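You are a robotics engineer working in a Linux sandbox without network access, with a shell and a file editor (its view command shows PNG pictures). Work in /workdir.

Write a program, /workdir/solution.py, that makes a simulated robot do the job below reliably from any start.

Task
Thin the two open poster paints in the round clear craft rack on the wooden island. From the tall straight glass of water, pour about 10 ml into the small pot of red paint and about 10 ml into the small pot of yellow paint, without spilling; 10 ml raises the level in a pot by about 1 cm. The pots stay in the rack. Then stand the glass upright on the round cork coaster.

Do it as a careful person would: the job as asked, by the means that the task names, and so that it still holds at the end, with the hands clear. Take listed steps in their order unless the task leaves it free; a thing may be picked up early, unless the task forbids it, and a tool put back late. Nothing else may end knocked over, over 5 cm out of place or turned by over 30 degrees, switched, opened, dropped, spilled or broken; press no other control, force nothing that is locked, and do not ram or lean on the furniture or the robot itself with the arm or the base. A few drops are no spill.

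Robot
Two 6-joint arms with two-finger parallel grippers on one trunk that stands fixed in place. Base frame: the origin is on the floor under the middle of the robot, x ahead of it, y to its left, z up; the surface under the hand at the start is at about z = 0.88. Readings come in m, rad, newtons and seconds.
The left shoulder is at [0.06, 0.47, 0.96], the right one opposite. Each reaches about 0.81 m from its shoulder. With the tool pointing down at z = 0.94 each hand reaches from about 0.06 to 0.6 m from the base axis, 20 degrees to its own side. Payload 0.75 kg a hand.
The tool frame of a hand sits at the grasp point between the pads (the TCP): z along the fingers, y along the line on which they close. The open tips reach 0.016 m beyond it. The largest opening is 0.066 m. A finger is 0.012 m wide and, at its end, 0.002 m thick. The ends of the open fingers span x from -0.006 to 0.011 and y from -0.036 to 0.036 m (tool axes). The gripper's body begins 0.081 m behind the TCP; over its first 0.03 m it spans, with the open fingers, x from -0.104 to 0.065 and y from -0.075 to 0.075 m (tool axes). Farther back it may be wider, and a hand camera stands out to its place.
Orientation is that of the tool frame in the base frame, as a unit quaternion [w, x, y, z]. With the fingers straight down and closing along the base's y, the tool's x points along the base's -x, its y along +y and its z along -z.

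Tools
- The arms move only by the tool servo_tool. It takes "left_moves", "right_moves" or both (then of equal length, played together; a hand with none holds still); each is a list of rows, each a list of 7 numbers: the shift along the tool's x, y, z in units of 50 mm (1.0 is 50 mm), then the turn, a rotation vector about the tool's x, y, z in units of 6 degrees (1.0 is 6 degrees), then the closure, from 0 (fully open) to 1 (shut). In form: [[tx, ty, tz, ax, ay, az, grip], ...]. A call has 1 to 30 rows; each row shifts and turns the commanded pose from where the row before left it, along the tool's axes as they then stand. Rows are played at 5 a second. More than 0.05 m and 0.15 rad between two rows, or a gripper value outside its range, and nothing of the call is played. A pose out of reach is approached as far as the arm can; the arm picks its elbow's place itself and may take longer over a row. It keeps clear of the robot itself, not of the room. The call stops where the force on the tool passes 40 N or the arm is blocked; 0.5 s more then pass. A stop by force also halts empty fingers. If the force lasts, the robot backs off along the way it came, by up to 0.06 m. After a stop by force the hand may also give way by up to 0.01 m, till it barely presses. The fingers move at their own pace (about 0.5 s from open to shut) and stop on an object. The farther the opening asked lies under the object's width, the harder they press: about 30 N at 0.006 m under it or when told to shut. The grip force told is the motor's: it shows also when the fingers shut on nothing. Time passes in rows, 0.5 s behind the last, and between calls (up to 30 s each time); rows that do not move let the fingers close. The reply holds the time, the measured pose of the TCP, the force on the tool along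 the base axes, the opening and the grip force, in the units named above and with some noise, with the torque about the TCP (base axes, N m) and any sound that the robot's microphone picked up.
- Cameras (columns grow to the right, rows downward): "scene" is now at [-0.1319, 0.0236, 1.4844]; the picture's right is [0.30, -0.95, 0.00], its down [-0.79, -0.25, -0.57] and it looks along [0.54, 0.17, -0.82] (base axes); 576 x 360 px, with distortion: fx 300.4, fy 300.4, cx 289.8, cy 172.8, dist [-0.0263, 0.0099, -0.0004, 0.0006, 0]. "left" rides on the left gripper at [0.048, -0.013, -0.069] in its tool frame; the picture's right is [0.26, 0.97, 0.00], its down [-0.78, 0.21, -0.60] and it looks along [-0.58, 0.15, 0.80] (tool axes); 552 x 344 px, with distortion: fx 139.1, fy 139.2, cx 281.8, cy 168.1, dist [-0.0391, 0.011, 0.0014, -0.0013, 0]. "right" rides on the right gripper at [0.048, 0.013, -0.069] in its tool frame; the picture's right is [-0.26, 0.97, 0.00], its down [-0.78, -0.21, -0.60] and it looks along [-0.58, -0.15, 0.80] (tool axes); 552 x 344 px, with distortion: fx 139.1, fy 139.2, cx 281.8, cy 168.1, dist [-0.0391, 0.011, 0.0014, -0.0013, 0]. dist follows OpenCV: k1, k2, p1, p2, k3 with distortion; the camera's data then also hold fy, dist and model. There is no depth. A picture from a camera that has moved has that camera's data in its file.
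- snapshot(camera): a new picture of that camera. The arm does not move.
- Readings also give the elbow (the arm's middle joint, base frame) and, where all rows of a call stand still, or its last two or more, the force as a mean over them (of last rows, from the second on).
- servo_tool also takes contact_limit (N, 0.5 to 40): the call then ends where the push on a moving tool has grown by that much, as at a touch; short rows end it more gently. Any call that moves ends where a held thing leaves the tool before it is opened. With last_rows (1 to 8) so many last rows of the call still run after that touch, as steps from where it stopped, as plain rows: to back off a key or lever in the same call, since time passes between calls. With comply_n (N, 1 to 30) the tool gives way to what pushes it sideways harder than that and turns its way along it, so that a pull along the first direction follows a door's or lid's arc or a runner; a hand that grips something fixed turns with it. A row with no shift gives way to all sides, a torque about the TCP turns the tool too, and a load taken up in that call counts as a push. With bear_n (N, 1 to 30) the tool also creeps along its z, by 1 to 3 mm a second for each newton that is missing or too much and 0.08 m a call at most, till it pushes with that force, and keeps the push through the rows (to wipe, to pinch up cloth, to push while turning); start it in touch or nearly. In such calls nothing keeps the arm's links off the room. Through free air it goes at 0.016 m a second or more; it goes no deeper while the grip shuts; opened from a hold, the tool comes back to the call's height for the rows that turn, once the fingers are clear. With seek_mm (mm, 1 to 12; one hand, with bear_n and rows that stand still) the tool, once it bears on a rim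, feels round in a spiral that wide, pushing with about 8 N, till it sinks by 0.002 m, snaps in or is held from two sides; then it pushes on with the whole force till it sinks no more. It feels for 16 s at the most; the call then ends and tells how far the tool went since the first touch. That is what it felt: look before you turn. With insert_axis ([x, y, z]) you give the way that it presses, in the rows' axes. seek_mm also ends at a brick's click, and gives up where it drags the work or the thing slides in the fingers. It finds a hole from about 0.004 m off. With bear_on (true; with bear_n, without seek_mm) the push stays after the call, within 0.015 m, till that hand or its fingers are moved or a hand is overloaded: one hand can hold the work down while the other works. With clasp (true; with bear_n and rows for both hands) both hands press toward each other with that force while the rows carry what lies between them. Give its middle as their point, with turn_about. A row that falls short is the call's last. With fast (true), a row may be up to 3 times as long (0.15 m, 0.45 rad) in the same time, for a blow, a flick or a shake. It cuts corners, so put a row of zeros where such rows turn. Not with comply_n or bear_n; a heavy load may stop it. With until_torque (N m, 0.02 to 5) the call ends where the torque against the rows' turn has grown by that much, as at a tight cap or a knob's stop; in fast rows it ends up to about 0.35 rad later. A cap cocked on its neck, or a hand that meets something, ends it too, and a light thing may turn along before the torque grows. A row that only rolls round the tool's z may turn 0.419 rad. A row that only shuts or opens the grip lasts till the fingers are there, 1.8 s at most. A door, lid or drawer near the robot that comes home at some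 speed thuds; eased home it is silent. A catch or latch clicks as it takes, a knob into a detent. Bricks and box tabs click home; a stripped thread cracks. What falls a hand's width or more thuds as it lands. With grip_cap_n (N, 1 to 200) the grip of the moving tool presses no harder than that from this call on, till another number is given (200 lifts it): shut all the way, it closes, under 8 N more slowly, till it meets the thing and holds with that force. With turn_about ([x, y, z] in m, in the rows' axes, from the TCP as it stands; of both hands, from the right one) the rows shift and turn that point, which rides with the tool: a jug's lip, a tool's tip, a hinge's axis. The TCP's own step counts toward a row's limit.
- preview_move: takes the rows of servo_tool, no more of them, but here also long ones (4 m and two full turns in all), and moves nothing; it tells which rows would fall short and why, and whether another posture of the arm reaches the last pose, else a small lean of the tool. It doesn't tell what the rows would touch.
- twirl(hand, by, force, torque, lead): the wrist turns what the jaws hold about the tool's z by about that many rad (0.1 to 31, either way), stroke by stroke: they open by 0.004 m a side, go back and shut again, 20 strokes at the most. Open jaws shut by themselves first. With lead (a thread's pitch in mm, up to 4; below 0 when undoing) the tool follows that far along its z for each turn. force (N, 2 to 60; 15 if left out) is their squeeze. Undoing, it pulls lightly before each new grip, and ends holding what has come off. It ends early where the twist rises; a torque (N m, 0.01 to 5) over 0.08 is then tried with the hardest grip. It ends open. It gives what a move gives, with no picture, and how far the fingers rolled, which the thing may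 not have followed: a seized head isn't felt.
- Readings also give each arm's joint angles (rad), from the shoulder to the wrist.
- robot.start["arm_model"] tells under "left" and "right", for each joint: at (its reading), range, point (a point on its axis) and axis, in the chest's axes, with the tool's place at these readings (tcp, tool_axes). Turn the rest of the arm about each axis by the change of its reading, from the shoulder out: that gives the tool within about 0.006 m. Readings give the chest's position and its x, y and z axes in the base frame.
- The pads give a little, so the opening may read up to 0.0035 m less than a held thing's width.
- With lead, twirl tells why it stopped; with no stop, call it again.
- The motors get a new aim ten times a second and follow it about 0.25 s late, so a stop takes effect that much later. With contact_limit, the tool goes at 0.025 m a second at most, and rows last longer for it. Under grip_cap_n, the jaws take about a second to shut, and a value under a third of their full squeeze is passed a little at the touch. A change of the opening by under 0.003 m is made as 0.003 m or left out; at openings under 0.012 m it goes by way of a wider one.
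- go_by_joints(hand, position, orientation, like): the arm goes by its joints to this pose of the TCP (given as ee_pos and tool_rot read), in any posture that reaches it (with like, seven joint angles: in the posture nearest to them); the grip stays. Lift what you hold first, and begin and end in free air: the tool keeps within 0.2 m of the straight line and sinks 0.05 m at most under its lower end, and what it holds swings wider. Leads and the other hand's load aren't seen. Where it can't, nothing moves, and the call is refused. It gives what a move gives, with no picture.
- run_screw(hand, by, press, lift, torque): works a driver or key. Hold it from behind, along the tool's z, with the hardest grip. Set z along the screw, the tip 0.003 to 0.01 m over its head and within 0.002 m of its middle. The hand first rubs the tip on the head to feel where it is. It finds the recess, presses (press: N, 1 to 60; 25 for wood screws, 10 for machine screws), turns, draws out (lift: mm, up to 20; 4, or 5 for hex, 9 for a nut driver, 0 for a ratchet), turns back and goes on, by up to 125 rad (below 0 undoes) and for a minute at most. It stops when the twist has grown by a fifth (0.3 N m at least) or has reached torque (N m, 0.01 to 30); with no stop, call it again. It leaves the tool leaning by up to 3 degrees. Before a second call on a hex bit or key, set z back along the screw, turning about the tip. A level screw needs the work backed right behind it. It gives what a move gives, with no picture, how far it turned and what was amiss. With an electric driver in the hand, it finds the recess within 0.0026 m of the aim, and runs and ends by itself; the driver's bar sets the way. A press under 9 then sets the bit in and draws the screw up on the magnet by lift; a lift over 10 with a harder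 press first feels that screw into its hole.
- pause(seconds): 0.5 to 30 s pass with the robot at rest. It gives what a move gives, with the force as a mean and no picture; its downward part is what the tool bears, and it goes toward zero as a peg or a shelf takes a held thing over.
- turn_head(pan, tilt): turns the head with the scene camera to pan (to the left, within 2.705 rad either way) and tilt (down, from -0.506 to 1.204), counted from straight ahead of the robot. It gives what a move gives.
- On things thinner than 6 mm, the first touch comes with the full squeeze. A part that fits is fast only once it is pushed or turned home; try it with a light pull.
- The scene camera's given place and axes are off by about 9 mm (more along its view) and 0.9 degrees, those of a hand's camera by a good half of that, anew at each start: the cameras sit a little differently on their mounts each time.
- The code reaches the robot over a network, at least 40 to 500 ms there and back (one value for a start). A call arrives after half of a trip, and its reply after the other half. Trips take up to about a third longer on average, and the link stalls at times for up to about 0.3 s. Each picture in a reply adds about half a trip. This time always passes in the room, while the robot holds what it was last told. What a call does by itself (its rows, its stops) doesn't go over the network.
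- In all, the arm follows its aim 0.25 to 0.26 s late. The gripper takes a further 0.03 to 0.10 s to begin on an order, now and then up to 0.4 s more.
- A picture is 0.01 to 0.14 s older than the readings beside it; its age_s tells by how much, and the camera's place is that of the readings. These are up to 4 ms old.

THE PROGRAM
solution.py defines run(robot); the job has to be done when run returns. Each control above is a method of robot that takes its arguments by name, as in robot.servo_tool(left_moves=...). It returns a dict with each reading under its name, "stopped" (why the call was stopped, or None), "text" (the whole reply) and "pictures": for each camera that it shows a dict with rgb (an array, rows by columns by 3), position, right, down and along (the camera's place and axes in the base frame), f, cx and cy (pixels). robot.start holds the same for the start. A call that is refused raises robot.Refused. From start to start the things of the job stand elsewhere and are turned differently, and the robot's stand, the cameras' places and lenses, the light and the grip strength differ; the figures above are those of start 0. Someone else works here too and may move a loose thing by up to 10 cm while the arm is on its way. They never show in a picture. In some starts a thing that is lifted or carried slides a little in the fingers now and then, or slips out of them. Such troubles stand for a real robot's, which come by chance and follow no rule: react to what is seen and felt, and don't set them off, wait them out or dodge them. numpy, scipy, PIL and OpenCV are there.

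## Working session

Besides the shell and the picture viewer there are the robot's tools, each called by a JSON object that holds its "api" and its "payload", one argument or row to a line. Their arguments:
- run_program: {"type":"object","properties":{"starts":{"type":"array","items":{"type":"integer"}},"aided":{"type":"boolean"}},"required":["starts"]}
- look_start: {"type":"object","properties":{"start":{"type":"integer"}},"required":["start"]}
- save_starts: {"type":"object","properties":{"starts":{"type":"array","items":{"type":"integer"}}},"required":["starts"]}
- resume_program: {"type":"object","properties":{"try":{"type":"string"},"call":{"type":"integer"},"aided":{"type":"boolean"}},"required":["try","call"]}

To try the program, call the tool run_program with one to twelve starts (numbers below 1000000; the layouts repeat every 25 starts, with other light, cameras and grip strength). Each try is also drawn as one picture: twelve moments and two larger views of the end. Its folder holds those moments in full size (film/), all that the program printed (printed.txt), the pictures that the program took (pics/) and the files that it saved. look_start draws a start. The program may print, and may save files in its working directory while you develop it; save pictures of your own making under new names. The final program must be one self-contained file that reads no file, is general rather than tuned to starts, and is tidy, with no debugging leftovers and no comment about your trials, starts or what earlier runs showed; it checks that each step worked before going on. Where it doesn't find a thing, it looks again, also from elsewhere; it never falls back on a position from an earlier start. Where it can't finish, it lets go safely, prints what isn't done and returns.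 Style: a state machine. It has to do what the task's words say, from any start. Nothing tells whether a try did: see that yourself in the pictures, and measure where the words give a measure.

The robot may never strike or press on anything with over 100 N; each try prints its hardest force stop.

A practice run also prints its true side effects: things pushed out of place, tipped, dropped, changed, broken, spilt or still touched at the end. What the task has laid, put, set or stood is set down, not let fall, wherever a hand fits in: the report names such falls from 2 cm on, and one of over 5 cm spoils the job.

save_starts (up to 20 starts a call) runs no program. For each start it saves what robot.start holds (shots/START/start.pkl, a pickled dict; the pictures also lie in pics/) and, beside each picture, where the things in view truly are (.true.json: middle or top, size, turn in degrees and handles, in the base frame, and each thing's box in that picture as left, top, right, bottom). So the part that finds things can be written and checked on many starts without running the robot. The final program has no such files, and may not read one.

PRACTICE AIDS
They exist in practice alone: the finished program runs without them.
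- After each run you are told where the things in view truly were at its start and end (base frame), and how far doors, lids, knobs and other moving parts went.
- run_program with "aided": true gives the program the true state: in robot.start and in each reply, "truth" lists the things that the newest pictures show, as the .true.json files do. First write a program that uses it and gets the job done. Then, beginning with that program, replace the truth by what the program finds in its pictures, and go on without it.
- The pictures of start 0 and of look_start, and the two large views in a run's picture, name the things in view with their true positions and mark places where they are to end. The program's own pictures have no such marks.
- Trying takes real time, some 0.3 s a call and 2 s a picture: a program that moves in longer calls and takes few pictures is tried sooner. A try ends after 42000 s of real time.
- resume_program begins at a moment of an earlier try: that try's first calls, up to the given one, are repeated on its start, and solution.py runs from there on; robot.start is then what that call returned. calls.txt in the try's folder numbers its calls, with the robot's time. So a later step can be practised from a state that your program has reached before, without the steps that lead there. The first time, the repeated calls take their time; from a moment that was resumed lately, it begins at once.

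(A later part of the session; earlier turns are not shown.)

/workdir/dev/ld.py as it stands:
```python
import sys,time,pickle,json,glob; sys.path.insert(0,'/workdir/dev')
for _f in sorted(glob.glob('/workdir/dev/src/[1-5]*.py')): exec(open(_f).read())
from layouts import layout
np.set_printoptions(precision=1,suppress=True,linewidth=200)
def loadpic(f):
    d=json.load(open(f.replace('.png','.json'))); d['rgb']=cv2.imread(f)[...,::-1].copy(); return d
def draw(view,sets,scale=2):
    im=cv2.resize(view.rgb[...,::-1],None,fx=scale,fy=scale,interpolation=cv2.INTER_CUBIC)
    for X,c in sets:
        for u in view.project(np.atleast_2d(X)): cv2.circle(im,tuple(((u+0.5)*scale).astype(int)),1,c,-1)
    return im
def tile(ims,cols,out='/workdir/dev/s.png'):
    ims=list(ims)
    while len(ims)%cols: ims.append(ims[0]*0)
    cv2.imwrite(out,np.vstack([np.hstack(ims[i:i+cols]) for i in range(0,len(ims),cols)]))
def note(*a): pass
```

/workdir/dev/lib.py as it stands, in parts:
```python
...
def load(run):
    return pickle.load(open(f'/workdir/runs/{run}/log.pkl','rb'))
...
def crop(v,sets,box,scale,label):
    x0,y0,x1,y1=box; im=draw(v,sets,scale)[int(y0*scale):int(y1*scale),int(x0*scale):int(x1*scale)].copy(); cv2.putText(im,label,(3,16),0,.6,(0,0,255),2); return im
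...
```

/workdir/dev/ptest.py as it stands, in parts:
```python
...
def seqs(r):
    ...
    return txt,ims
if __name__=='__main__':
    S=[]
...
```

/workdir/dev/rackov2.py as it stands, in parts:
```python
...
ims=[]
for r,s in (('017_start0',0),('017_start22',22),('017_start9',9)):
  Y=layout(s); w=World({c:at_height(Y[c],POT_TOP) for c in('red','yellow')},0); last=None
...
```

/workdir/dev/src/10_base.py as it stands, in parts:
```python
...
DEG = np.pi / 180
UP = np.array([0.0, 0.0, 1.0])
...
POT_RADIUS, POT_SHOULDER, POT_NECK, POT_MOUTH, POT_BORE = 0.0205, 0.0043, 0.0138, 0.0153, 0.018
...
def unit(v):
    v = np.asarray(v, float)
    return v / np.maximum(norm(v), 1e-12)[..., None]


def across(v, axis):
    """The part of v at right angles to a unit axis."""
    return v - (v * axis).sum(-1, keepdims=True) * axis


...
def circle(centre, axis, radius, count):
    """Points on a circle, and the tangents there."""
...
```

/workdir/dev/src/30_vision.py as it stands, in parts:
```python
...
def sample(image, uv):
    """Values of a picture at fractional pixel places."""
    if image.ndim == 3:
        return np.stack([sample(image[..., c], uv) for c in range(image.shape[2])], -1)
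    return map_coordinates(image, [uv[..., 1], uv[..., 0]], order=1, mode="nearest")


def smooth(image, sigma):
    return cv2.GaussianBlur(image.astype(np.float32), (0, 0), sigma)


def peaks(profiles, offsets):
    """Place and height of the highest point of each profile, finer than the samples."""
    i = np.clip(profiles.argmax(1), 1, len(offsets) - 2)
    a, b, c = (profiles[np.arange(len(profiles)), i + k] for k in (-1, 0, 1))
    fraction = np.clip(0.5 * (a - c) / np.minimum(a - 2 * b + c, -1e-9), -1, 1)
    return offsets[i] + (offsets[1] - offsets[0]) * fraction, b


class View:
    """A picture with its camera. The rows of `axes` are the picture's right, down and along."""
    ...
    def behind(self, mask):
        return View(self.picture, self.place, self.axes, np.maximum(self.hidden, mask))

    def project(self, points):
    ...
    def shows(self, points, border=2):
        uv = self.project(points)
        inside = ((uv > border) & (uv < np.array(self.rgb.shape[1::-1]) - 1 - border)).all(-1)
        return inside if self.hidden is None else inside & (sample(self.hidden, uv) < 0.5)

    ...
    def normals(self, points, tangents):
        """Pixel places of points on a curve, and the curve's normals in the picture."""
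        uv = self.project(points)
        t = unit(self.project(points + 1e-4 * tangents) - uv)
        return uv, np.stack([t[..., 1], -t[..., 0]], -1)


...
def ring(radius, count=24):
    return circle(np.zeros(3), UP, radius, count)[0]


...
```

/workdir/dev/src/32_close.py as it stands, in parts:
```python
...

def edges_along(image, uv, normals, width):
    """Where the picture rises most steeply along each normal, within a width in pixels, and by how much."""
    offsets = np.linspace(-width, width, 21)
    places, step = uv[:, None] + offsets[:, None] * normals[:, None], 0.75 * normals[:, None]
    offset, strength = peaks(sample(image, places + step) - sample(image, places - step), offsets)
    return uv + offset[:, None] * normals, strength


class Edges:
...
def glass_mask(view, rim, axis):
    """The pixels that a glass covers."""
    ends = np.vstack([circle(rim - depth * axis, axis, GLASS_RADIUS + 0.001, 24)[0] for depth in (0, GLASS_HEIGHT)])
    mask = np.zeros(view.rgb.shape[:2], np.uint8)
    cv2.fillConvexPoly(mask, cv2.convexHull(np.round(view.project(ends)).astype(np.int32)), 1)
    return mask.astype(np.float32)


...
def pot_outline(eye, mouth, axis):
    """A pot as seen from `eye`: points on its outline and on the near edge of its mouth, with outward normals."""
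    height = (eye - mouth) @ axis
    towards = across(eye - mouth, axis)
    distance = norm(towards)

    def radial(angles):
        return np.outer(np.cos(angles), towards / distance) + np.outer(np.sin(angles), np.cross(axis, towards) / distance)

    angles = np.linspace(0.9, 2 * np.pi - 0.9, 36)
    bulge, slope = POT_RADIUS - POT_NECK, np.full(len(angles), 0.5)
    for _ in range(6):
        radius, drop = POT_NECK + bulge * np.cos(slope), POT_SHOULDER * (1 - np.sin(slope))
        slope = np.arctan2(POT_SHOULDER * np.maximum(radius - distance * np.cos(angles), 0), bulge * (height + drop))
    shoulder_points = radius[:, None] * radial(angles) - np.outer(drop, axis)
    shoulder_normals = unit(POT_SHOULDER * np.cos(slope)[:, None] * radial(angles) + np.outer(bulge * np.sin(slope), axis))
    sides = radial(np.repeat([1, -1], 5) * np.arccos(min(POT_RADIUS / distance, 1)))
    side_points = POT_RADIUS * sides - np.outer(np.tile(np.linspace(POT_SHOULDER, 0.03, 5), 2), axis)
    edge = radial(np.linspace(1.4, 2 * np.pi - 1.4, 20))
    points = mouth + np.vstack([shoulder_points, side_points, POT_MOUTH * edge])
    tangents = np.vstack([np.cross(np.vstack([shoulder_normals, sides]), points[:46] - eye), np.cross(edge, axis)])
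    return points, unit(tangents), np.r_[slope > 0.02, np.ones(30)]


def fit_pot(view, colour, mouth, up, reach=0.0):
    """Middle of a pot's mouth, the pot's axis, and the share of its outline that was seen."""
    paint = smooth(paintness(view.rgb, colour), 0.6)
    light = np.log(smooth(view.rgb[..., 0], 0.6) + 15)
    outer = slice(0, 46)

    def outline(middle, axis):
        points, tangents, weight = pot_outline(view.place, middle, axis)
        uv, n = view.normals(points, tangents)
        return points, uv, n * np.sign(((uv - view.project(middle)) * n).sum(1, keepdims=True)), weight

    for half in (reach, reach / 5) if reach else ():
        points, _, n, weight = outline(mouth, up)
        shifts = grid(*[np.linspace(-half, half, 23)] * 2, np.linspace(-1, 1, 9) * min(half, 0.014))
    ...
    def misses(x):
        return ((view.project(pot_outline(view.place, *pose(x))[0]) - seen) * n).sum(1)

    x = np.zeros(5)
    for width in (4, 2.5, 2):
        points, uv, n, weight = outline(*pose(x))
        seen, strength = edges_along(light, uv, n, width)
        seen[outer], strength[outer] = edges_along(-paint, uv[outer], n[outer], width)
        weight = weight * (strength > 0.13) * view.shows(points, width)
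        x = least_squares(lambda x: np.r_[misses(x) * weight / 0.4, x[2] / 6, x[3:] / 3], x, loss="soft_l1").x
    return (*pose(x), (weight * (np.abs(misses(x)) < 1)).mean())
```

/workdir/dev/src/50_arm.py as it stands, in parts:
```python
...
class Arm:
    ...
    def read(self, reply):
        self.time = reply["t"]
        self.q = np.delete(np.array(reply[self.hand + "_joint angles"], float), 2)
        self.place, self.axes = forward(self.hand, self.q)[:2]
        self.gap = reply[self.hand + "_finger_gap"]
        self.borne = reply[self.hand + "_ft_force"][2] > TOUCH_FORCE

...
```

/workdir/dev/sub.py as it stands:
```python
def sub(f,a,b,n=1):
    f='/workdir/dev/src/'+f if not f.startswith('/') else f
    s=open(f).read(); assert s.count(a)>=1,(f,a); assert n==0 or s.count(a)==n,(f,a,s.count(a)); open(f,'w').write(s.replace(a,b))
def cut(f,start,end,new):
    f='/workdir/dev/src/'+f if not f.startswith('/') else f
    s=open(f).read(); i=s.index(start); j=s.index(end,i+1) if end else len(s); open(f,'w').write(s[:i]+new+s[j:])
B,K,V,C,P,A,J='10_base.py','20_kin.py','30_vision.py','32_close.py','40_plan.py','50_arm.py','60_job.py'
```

View /workdir/dev/s.png

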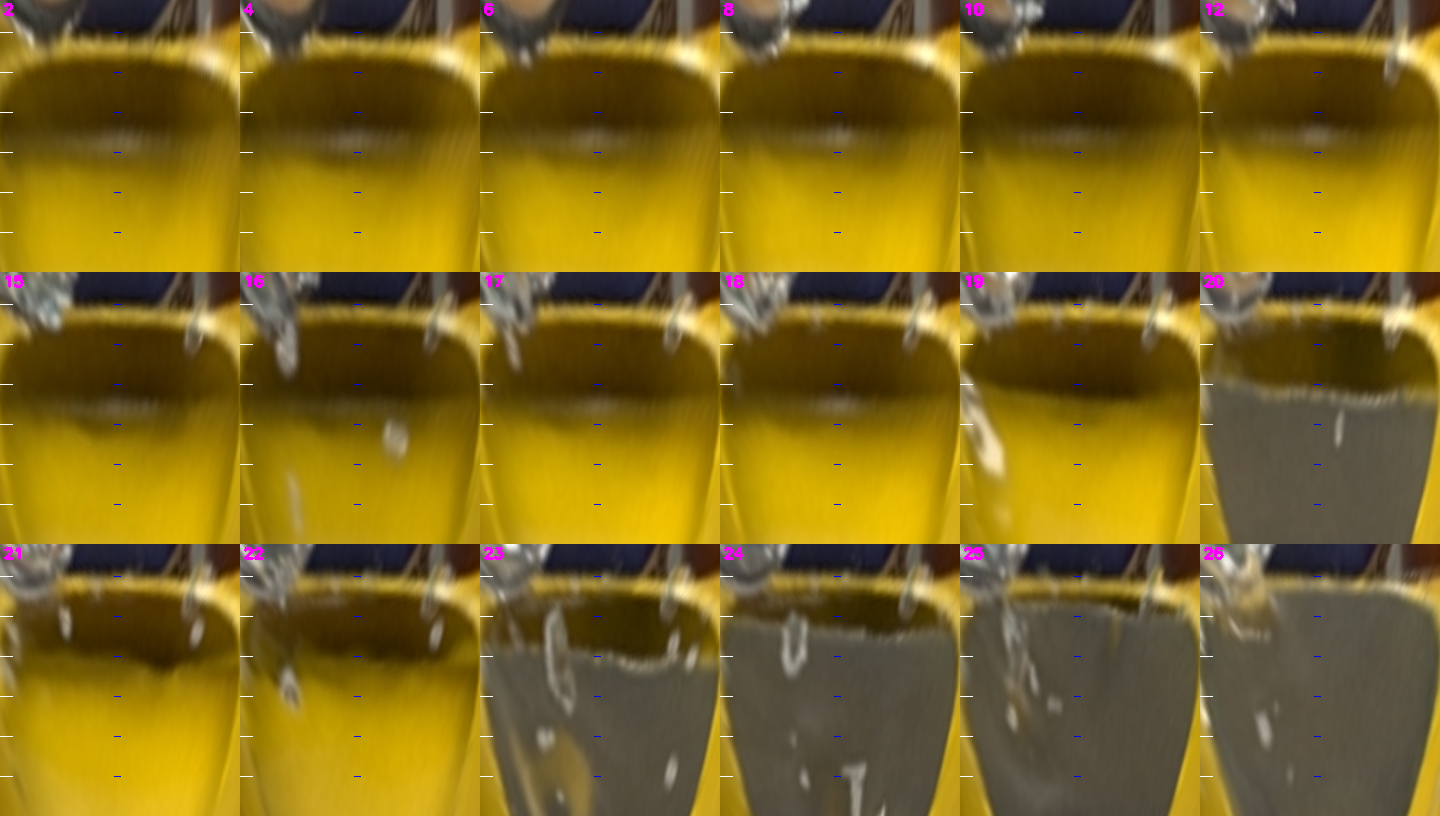

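```bash
cd /workdir; cat > /tmp/t.py <<'E'
exec(open('/workdir/dev/lib.py').read())
for r in ('018_start17','018_start2','018_start3','018_start4'):
    L=load(r)
    s=[e for e in L if e[0]=='snapshot'][5]; m=[e for e in L if e[0]=='servo_tool'][9]
    if r[-2:]=='17':
        print(s[2].keys(), s[2]['text'][:300]); print([ (k,v) for k,v in list(s[2]['pictures'].values())[0].items() if k!='rgb']); print(m[2].keys(), m[2]['text'][:500], m[2]['pictures'])
    T=[(e[2]['t'],len(list(e[1].values())[0]),i) for i,e in enumerate(L) if e[0]=='servo_tool']
    print(r,np.round([b[0]-a[0]-0.2*b[1] for a,b in zip(T,T[1:]) if b[2]-a[2]<=3][:25],2).tolist())
E
python /tmp/t.py
```

```text
dict_keys(['stopped', 'text', 'taken', 'truth', 'pictures']) taken
[('position', array([ 0.4, -0.3,  1.1])), ('right', array([ 0.9,  0.4, -0.3])), ('down', array([ 0.1, -0.7, -0.7])), ('along', array([-0.5,  0.6, -0.7])), ('f', 139.1), ('cx', 281.8), ('cy', 168.1), ('fy', 139.2), ('dist', array([-0.,  0.,  0., -0.,  0.])), ('model', 'radial'), ('age_s', 0.03)]
dict_keys(['stopped', 'text', 't', 'left_ee_pos', 'left_tool_rot', 'left_ft_force', 'left_ft_torque', 'left_finger_gap', 'left_gripper_force', 'left_joint angles', 'left_elbow', 'right_ee_pos', 'right_tool_rot', 'right_ft_force', 'right_ft_torque', 'right_finger_gap', 'right_gripper_force', 'right_joint angles', 'right_elbow', "right joints allow a turn about the tool's z of", 'chest position', 'chest axes', 'head pan, tilt', 'truth', 'pictures']) t: 41.6
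left_ee_pos: [0.3604, 0.4765, 1.2459]
left_tool_rot: [0.143, -0.002, 0.99, -0.007]
left_ft_force: [4.0, -0.3, 2.0]
left_ft_torque: [0.04, 0.06, 0.04]
left_finger_gap: 0.066
left_gripper_force: 0.0
left_joint angles: [-0.04, -0.201, 0.0, 1.162, 0.026, 1.895, -0.023]
left_elbow: [0.058, 0.4701, 1.266]
right_ee_pos: [0.3439, -0.1815, 0.9938]
right_tool_rot: [-0.549, 0.418, 0.641, 0.337]
right_ft_force: [5.4, -0.4, 5.2]
right_ft_torque: [0.08, 0.17, 0.41]
right_finger_gap: 0.066
right_grippe {}
018_start17 [0.7, 0.7, 0.7, 0.6, 0.7, 0.7, 0.7, 0.7, 0.6, 1.7, 0.7, 0.7, 0.7, 0.7, 0.7, 0.8, 0.6, 0.7, 0.7, 0.6, 0.7, 0.7, 0.6, 0.7, 0.7]
018_start2 [0.5, 0.6, 0.6, 0.5, 0.6, 0.5, 0.6, 0.5, 0.6, 0.6, 0.6, 0.5, 0.6, 0.6, 0.6, 0.5, 0.6, 0.6, 0.6, 0.5, 0.6, 0.6, 0.6, 0.6, 0.5]
018_start3 [0.6, 0.6, 0.6, 0.6, 0.6, 0.6, 0.6, 0.6, 0.6, 0.6, 0.6, 1.6, 0.6, 0.7, 0.6, 0.6, 0.7, 0.6, 0.6, 0.6, 0.5, 0.6, 0.6, 0.6, 0.6]
018_start4 [0.9, 0.7, 0.7, 0.7, 0.7, 0.8, 0.7, 0.7, 0.8, 0.7, 0.7, 0.8, 0.7, 0.9, 0.8, 0.8, 0.7, 0.8, 0.7, 0.7, 0.7, 0.7, 0.8, 0.7, 0.8]
```

```bash
cd /workdir; cat >> dev/src/32_close.py <<'E'
def liquid_depth(view, mouth, up):
    """How far under the mouth the liquid meets the pot's far wall, which is darker than both. None if no wall shows."""
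    sight = mouth - view.place
    ahead, angles = unit(across(sight, up)), np.linspace(-0.5, 0.5, 21)[:, None]
    overhung = (POT_BORE - POT_MOUTH) * -(sight @ up) / (sight @ ahead + POT_MOUTH)
    depths = np.arange(overhung - 0.0005, 0.02, 0.00025)
    wall = mouth + POT_BORE * (np.cos(angles) * ahead + np.sin(angles) * np.cross(up, ahead))
    wall = wall[:, None] - depths[:, None] * up
    light = view.read(smooth(np.log(view.rgb + 20.0).mean(2), 0.5), wall[view.shows(wall[:, len(depths) // 3])])
    if len(light) < 7:
        return None
    risen = light - np.minimum.accumulate(light, 1) > 0.18
    near = np.abs(depths - depths[risen.argmax(1), None] - 0.0003) < 0.001
    edges = peaks(np.gradient(light, axis=1) * near, depths)[0][risen.any(1)]
    return np.median(edges) if len(edges) > len(light) / 2 else None


E
cat > dev/gtest.py <<'E'
exec(open('/workdir/dev/ptest.py').read().split("def one")[0])
def unroll(v,mouth,up,d,label):
    ahead=unit(across(mouth-v.place,up)); th=np.linspace(-1.0,1.0,160); dd=np.linspace(-0.002,0.020,176)
    X=mouth+POT_BORE*(np.cos(th)[None,:,None]*ahead-np.sin(th)[None,:,None]*np.cross(up,ahead))-dd[:,None,None]*up
    uv=v.project(X).astype(np.float32); im=cv2.remap(v.rgb,uv[...,0],uv[...,1],cv2.INTER_CUBIC)[...,::-1].copy()
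    for k in range(0,21,5): cv2.line(im,(0,int((k+2)*8)),(8,int((k+2)*8)),(255,255,255),1)
    if d is not None:
        for x in (30,120): cv2.line(im,(x,int((d*1e3+2)*8)),(x+10,int((d*1e3+2)*8)),(255,255,0),1)
    cv2.putText(im,label+(' %.1f'%(d*1e3) if d else ' None'),(3,170),0,0.45,(255,255,255),1); return im
if __name__=='__main__':
    ims=[]; mouth=np.array([0.3446,-0.0286,0.94]); up=unit([0.015,-0.035,1])
    for i,(pic,p,R,q,t) in enumerate(pickle.load(open('/workdir/dev/fr14b.pkl','rb'))):
        if i<2 or i>26: continue
        v=View(pic,p,R,np.zeros(pic['rgb'].shape[:2],np.float32)); t=time.process_time(); mouth,ax,seen=fit_pot(v,'yellow',mouth,up,0.01 if i==2 else 0); d=liquid_depth(v,mouth,up)
        if i%2==0 or i>17: ims.append(unroll(v,mouth,up,d,'%d'%i))
    print(time.process_time()-t)
    for r in ('017_start0','017_start9','017_start22','018_start12','018_start17','018_start2','018_start24','018_start3','018_start4'):
        for _,colour,mouth,fr in seqs(r):
            up=UP
            for k,(i,v,rim,ax,P) in enumerate(fr):
                v=v.behind(glass_mask(v,rim,ax)); mouth,axis,seen=fit_pot(v,colour,mouth,up,0.015)
                sideways=unit(np.cross(UP,mouth-v.place)); up=unit(up+0.4*((axis-up)@sideways)*sideways)
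                if k in (2,3): ims.append(unroll(v,mouth,up,liquid_depth(v,mouth,up),r[9:]+' %d'%i))
    tile(ims[:60],10)
E
python dev/gtest.py
```

```text
Traceback (most recent call last):
  File "/workdir/dev/gtest.py", line 16, in <module>
    print(time.process_time()-t)
          ~~~~~~~~~~~~~~~~~~~^~
TypeError: unsupported operand type(s) for -: 'float' and 'str'
```

View /workdir/dev/s.png

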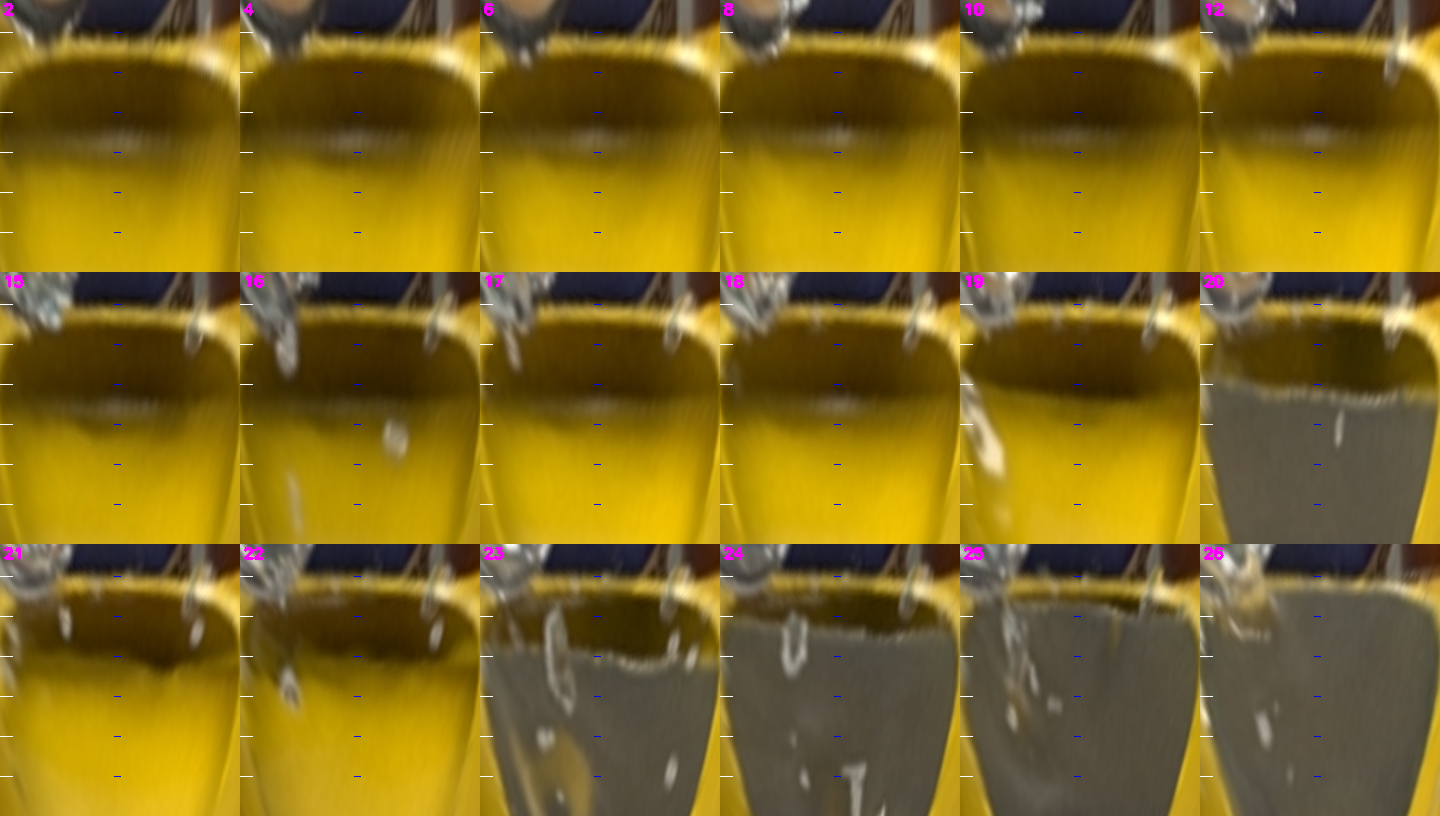

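```bash
cd /workdir; sed -i 's/(pic,p,R,q,t) in/(pic,p,R,q,_) in/' dev/gtest.py; python dev/gtest.py
```

```text
0.049627488999999914
```

View /workdir/dev/s.png

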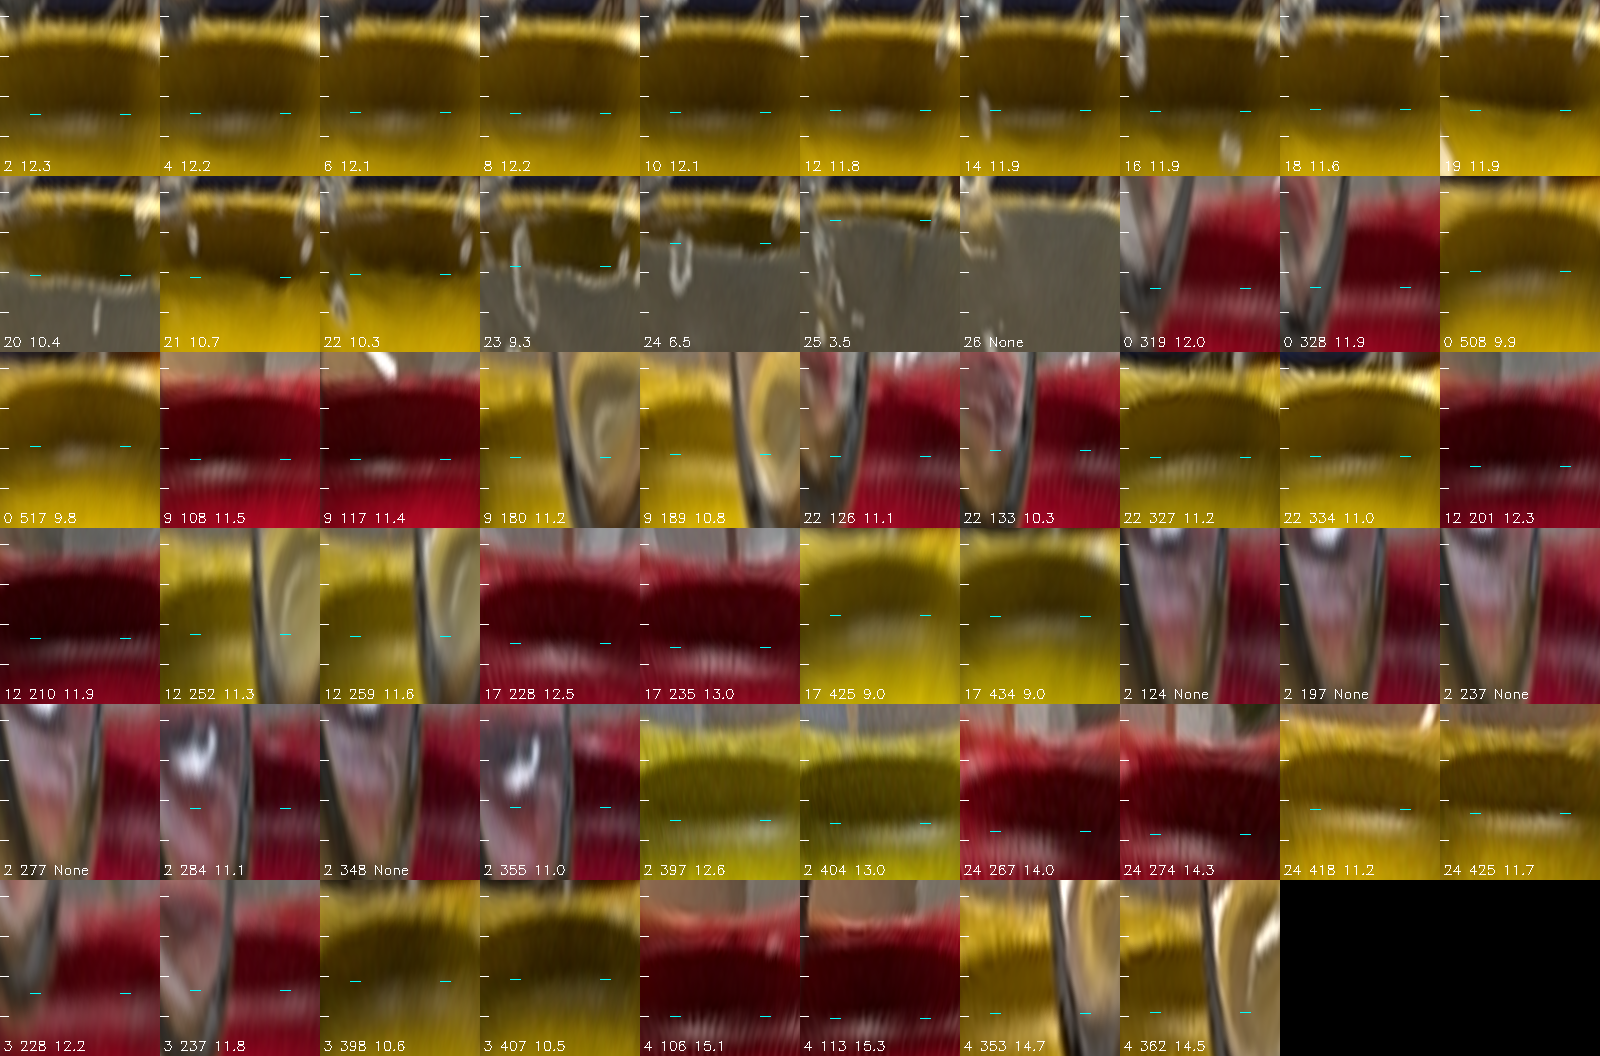

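```bash
cd /workdir; cat > /tmp/t.py <<'E'
exec(open('/workdir/dev/ptest.py').read().split("def one")[0])
ims=[]
for r in ('017_start0','017_start9','017_start22','018_start12','018_start17','018_start2','018_start24','018_start3','018_start4'):
    for _,colour,mouth,fr in seqs(r):
        if len(fr)<3: continue
        v,rim,ax=fr[2][1:4]
        if not v.behind(glass_mask(v,rim,ax)).shows(mouth+0.018*unit(across(mouth-v.place,UP))+ring(0.006)).all(): continue
        up=UP; s=''
        for k,(i,v,rim,ax,P) in enumerate(fr[:5]):
            v=v.behind(glass_mask(v,rim,ax)); mouth,axis,seen=fit_pot(v,colour,mouth,up,0.015)
            up=unit(up+0.6*(axis-up)); d=liquid_depth(v,mouth,up); ah=unit(across(mouth-v.place,UP))
            s+=' | %5.1f %5.1f %4.1f'%(axis@ah/DEG,axis@np.cross(UP,ah)/DEG,(d or 0)*1e3)
        print('%-12s'%r,colour[0],s)
        pts=pot_outline(v.place,mouth,up)[0]; u=v.project(mouth); x,y=np.clip(u,50,[552-50,344-50]).astype(int)
        ims.append(crop(v,[(pts,(0,255,0)),(circle(mouth,up,POT_MOUTH,36)[0],(255,0,0))],(x-50,y-50,x+50,y+50),4,r[4:]+' %d'%i))
tile(ims,4)
E
python /tmp/t.py
```

```text
017_start0   y  |  -7.0  -1.0 12.3 |  -5.1  -0.4 12.8 |  -4.8  -0.3 12.2 |  -4.6   0.1 12.2
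017_start9   r  |   2.8  -1.3 10.4 |   3.7  -1.8 10.3 |   2.7  -1.8 10.1 |   2.7  -1.3 10.3
017_start22  y  |  -6.7  -1.5 12.9 |  -4.6  -2.0 13.6 |  -3.4  -1.9 12.9 |  -3.2  -1.3 12.4
018_start12  r  |   2.5   1.4 10.4 |   3.8   0.8 10.3 |   4.6   0.7 10.2 |   4.0   0.6 10.0
018_start17  r  |  -0.3  -1.6 10.9 |   4.7  -1.1 11.0 |   5.2  -1.3 10.4 |   6.3  -0.9 10.1
018_start17  y  | -12.6  -1.0 12.0 |  -9.0  -1.3 14.3 |  -8.6  -0.9 14.0 |  -8.5   0.3 13.3 |  -8.3  -0.7 13.5
018_start24  r  |   1.8  -0.6 11.5 |   5.8   0.8 11.2 |   6.7   1.5 10.6 |   8.8   1.7 10.0
018_start24  y  |  -1.6  -3.4 10.5 |   1.1  -2.9 10.9 |   1.9  -4.4 10.7 |   2.6  -3.0 10.5
018_start3   y  |  -8.9   0.4 12.4 |  -5.6   3.4 15.1 |  -5.1   3.1 13.8 |  -4.6   3.1 13.2
```

View /workdir/dev/s.png

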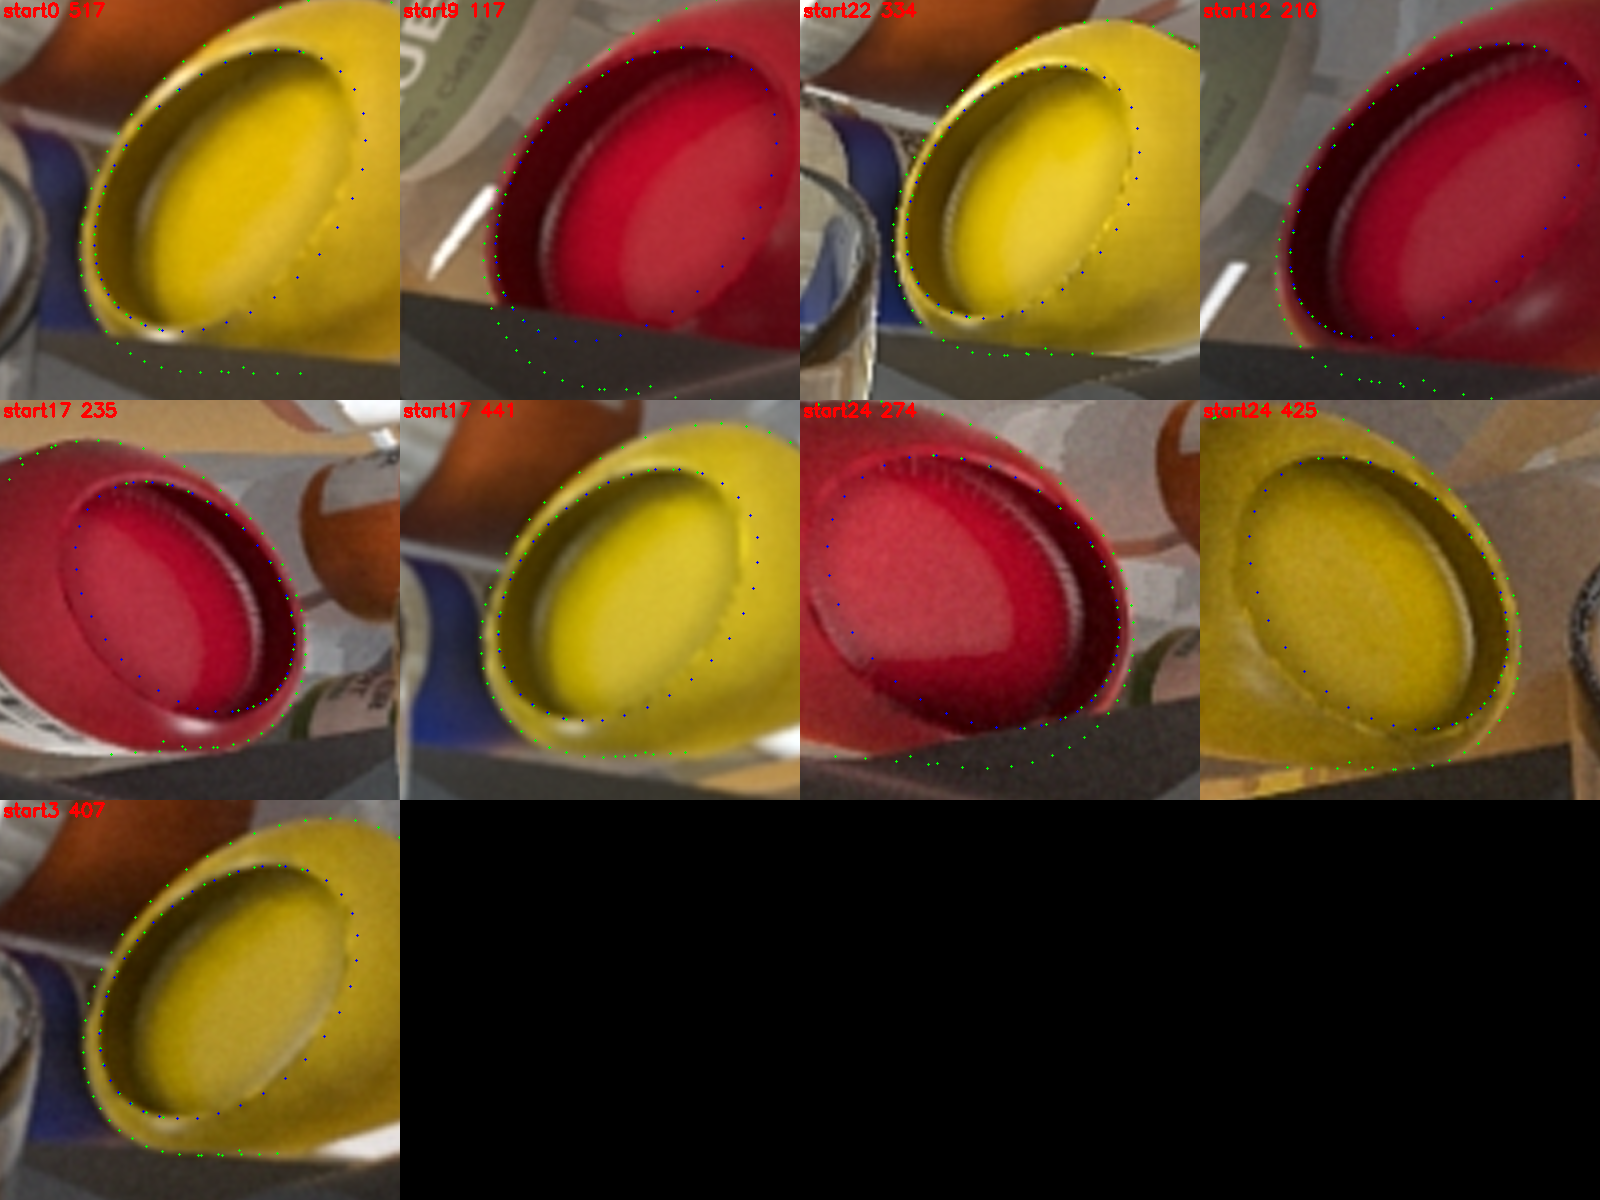

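```bash
cd /workdir; cat > dev/nframes.py <<'E'
exec(open('/workdir/dev/ptest.py').read().split("def one")[0])
FR=[]
for r in ('017_start0','017_start9','017_start22','018_start12','018_start17','018_start2','018_start24','018_start3','018_start4'):
    for _,colour,mouth,fr in seqs(r):
        if len(fr)<3: continue
        v,rim,ax=fr[2][1:4]
        if abs(v.project(mouth)[0]-280)<100: continue
        FR.append((r,colour,mouth,[(i,v.behind(glass_mask(v,rim,ax))) for i,v,rim,ax,P in fr[:5]]))
E
cat > /tmp/t.py <<'E'
exec(open('/workdir/dev/nframes.py').read())
ims=[]
for r,colour,mouth,fr in FR:
    up=UP
    for k,(i,v) in enumerate(fr):
        mouth,axis,seen=fit_pot(v,colour,mouth,up,0.015)
        sideways=unit(np.cross(UP,mouth-v.place)); up=unit(up+0.4*((axis-up)@sideways)*sideways)
    ahead=unit(across(mouth-v.place,up)); th=np.linspace(0,2*np.pi,500); rr=np.linspace(0.009,0.021,120)
    X=mouth+rr[:,None,None]*(np.cos(th)[None,:,None]*ahead-np.sin(th)[None,:,None]*np.cross(up,ahead))
    uv=v.project(X).astype(np.float32); im=cv2.remap(v.rgb,uv[...,0],uv[...,1],cv2.INTER_CUBIC)[...,::-1].copy()
    L=np.log(im.astype(np.float32).sum(2)+40); g=cv2.blur(L,(15,1)); g=np.clip(128+np.gradient(g,axis=0)*5000,0,255).astype(np.uint8)
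    im=np.vstack([im,np.dstack([g]*3)]); 
    for y in (63,183): 
        for x in (100,400): cv2.line(im,(x,y),(x+10,y),(255,255,0),1)
    cv2.putText(im,r+' %.1f'%((liquid_depth(v,mouth,up) or 0)*1e3),(3,14),0,0.5,(255,255,255),1); ims.append(im)
tile(ims,3)
E
python /tmp/t.py
```

```text
(no output)
```

View /workdir/dev/s.png

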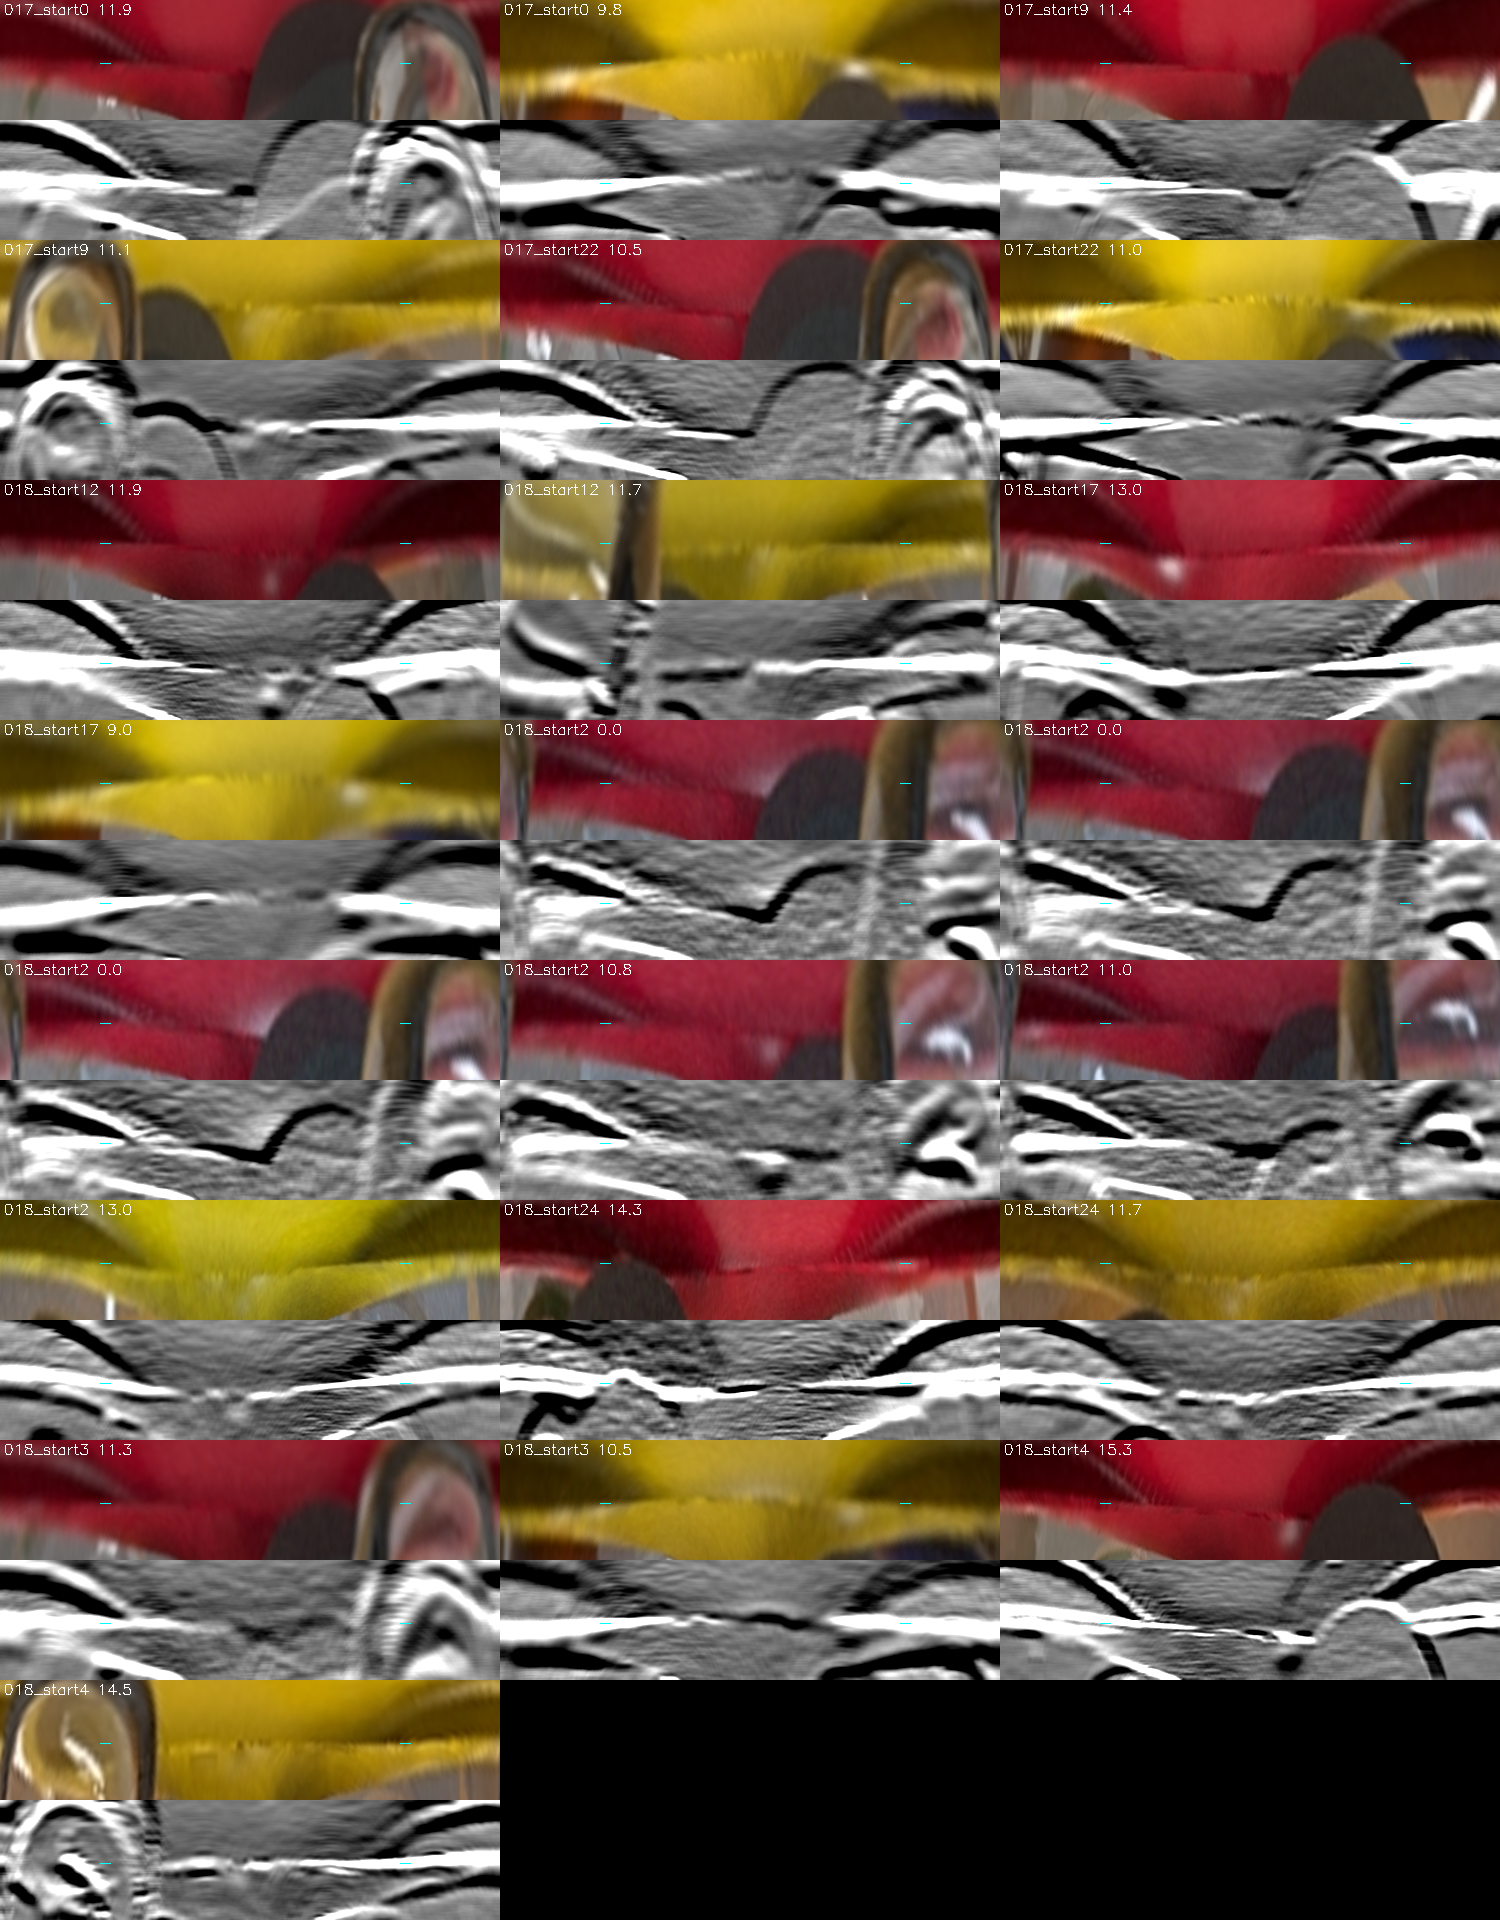

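```bash
cd /workdir; cat > /tmp/e.py <<'E'
exec(open('/workdir/dev/sub.py').read())
sub(C,'''def edges_along(image, uv, normals, width):
    """Where the picture rises most steeply along each normal, within a width in pixels, and by how much."""''',
'''def edges_along(image, uv, normals, width, either_way=False):
    """Where the picture rises (or changes) most steeply along each normal, within a width in pixels, and by how much."""''')
sub(C,"    offset, strength = peaks(sample(image, places + step) - sample(image, places - step), offsets)",
"    rise = sample(image, places + step) - sample(image, places - step)\n    offset, strength = peaks(np.abs(rise) if either_way else rise, offsets)")
sub(C,'"""A pot as seen from `eye`: points on its outline and on the near edge of its mouth, with outward normals."""','"""A pot as seen from `eye`: 46 points on its outline, 26 on the far and 10 on the near edge of its mouth, tangents, weights."""')
sub(C,"edge = radial(np.linspace(1.4, 2 * np.pi - 1.4, 20))","edge = radial(np.linspace(1.0, 2 * np.pi + 1.0, 36, endpoint=False))")
sub(C,"np.r_[slope > 0.02, np.ones(30)]","np.r_[slope > 0.02, np.ones(46)]")
sub(C,"    outer = slice(0, 46)\n","    outer, near = slice(0, 46), slice(72, None)\n")
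sub(C,'''        weight = weight * (strength > 0.13) * view.shows(points, width)
''','''        seen[near], strength[near] = edges_along(3 * light, uv[near], n[near], width + 1, either_way=True)
        weight = weight * (strength > 0.11) * view.shows(points, width)
''')
E
python /tmp/e.py
cat > /tmp/t.py <<'E'
exec(open('/workdir/dev/nframes.py').read().replace("abs(v.project(mouth)[0]-280)<100","abs(v.project(mouth)[0]-280)<150"))
ims=[]
for r,colour,mouth,fr in FR:
    up=UP; s=''
    for k,(i,v) in enumerate(fr):
        mouth,axis,seen=fit_pot(v,colour,mouth,up,0.015)
        up=unit(up+0.6*(axis-up)); d=liquid_depth(v,mouth,up); ah=unit(across(mouth-v.place,UP))
        s+=' | %5.1f %5.1f %4.1f z%.0f'%(axis@ah/DEG,axis@np.cross(UP,ah)/DEG,(d or 0)*1e3,mouth[2]*1e3)
    print('%-12s'%r,colour[0],s,'%.2f'%seen)
    pts=pot_outline(v.place,mouth,up)[0]; u=v.project(mouth); x,y=np.clip(u,50,[552-50,344-50]).astype(int)
    ims.append(crop(v,[(pts,(0,255,0))],(x-50,y-50,x+50,y+50),4,r[4:]+' %d'%i))
tile(ims,4)
E
python /tmp/t.py
```

```text
Traceback (most recent call last):
  File "/tmp/t.py", line 12, in <module>
    tile(ims,4)
    ~~~~^^^^^^^
  File "<string>", line 15, in tile
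ValueError: need at least one array to concatenate
```

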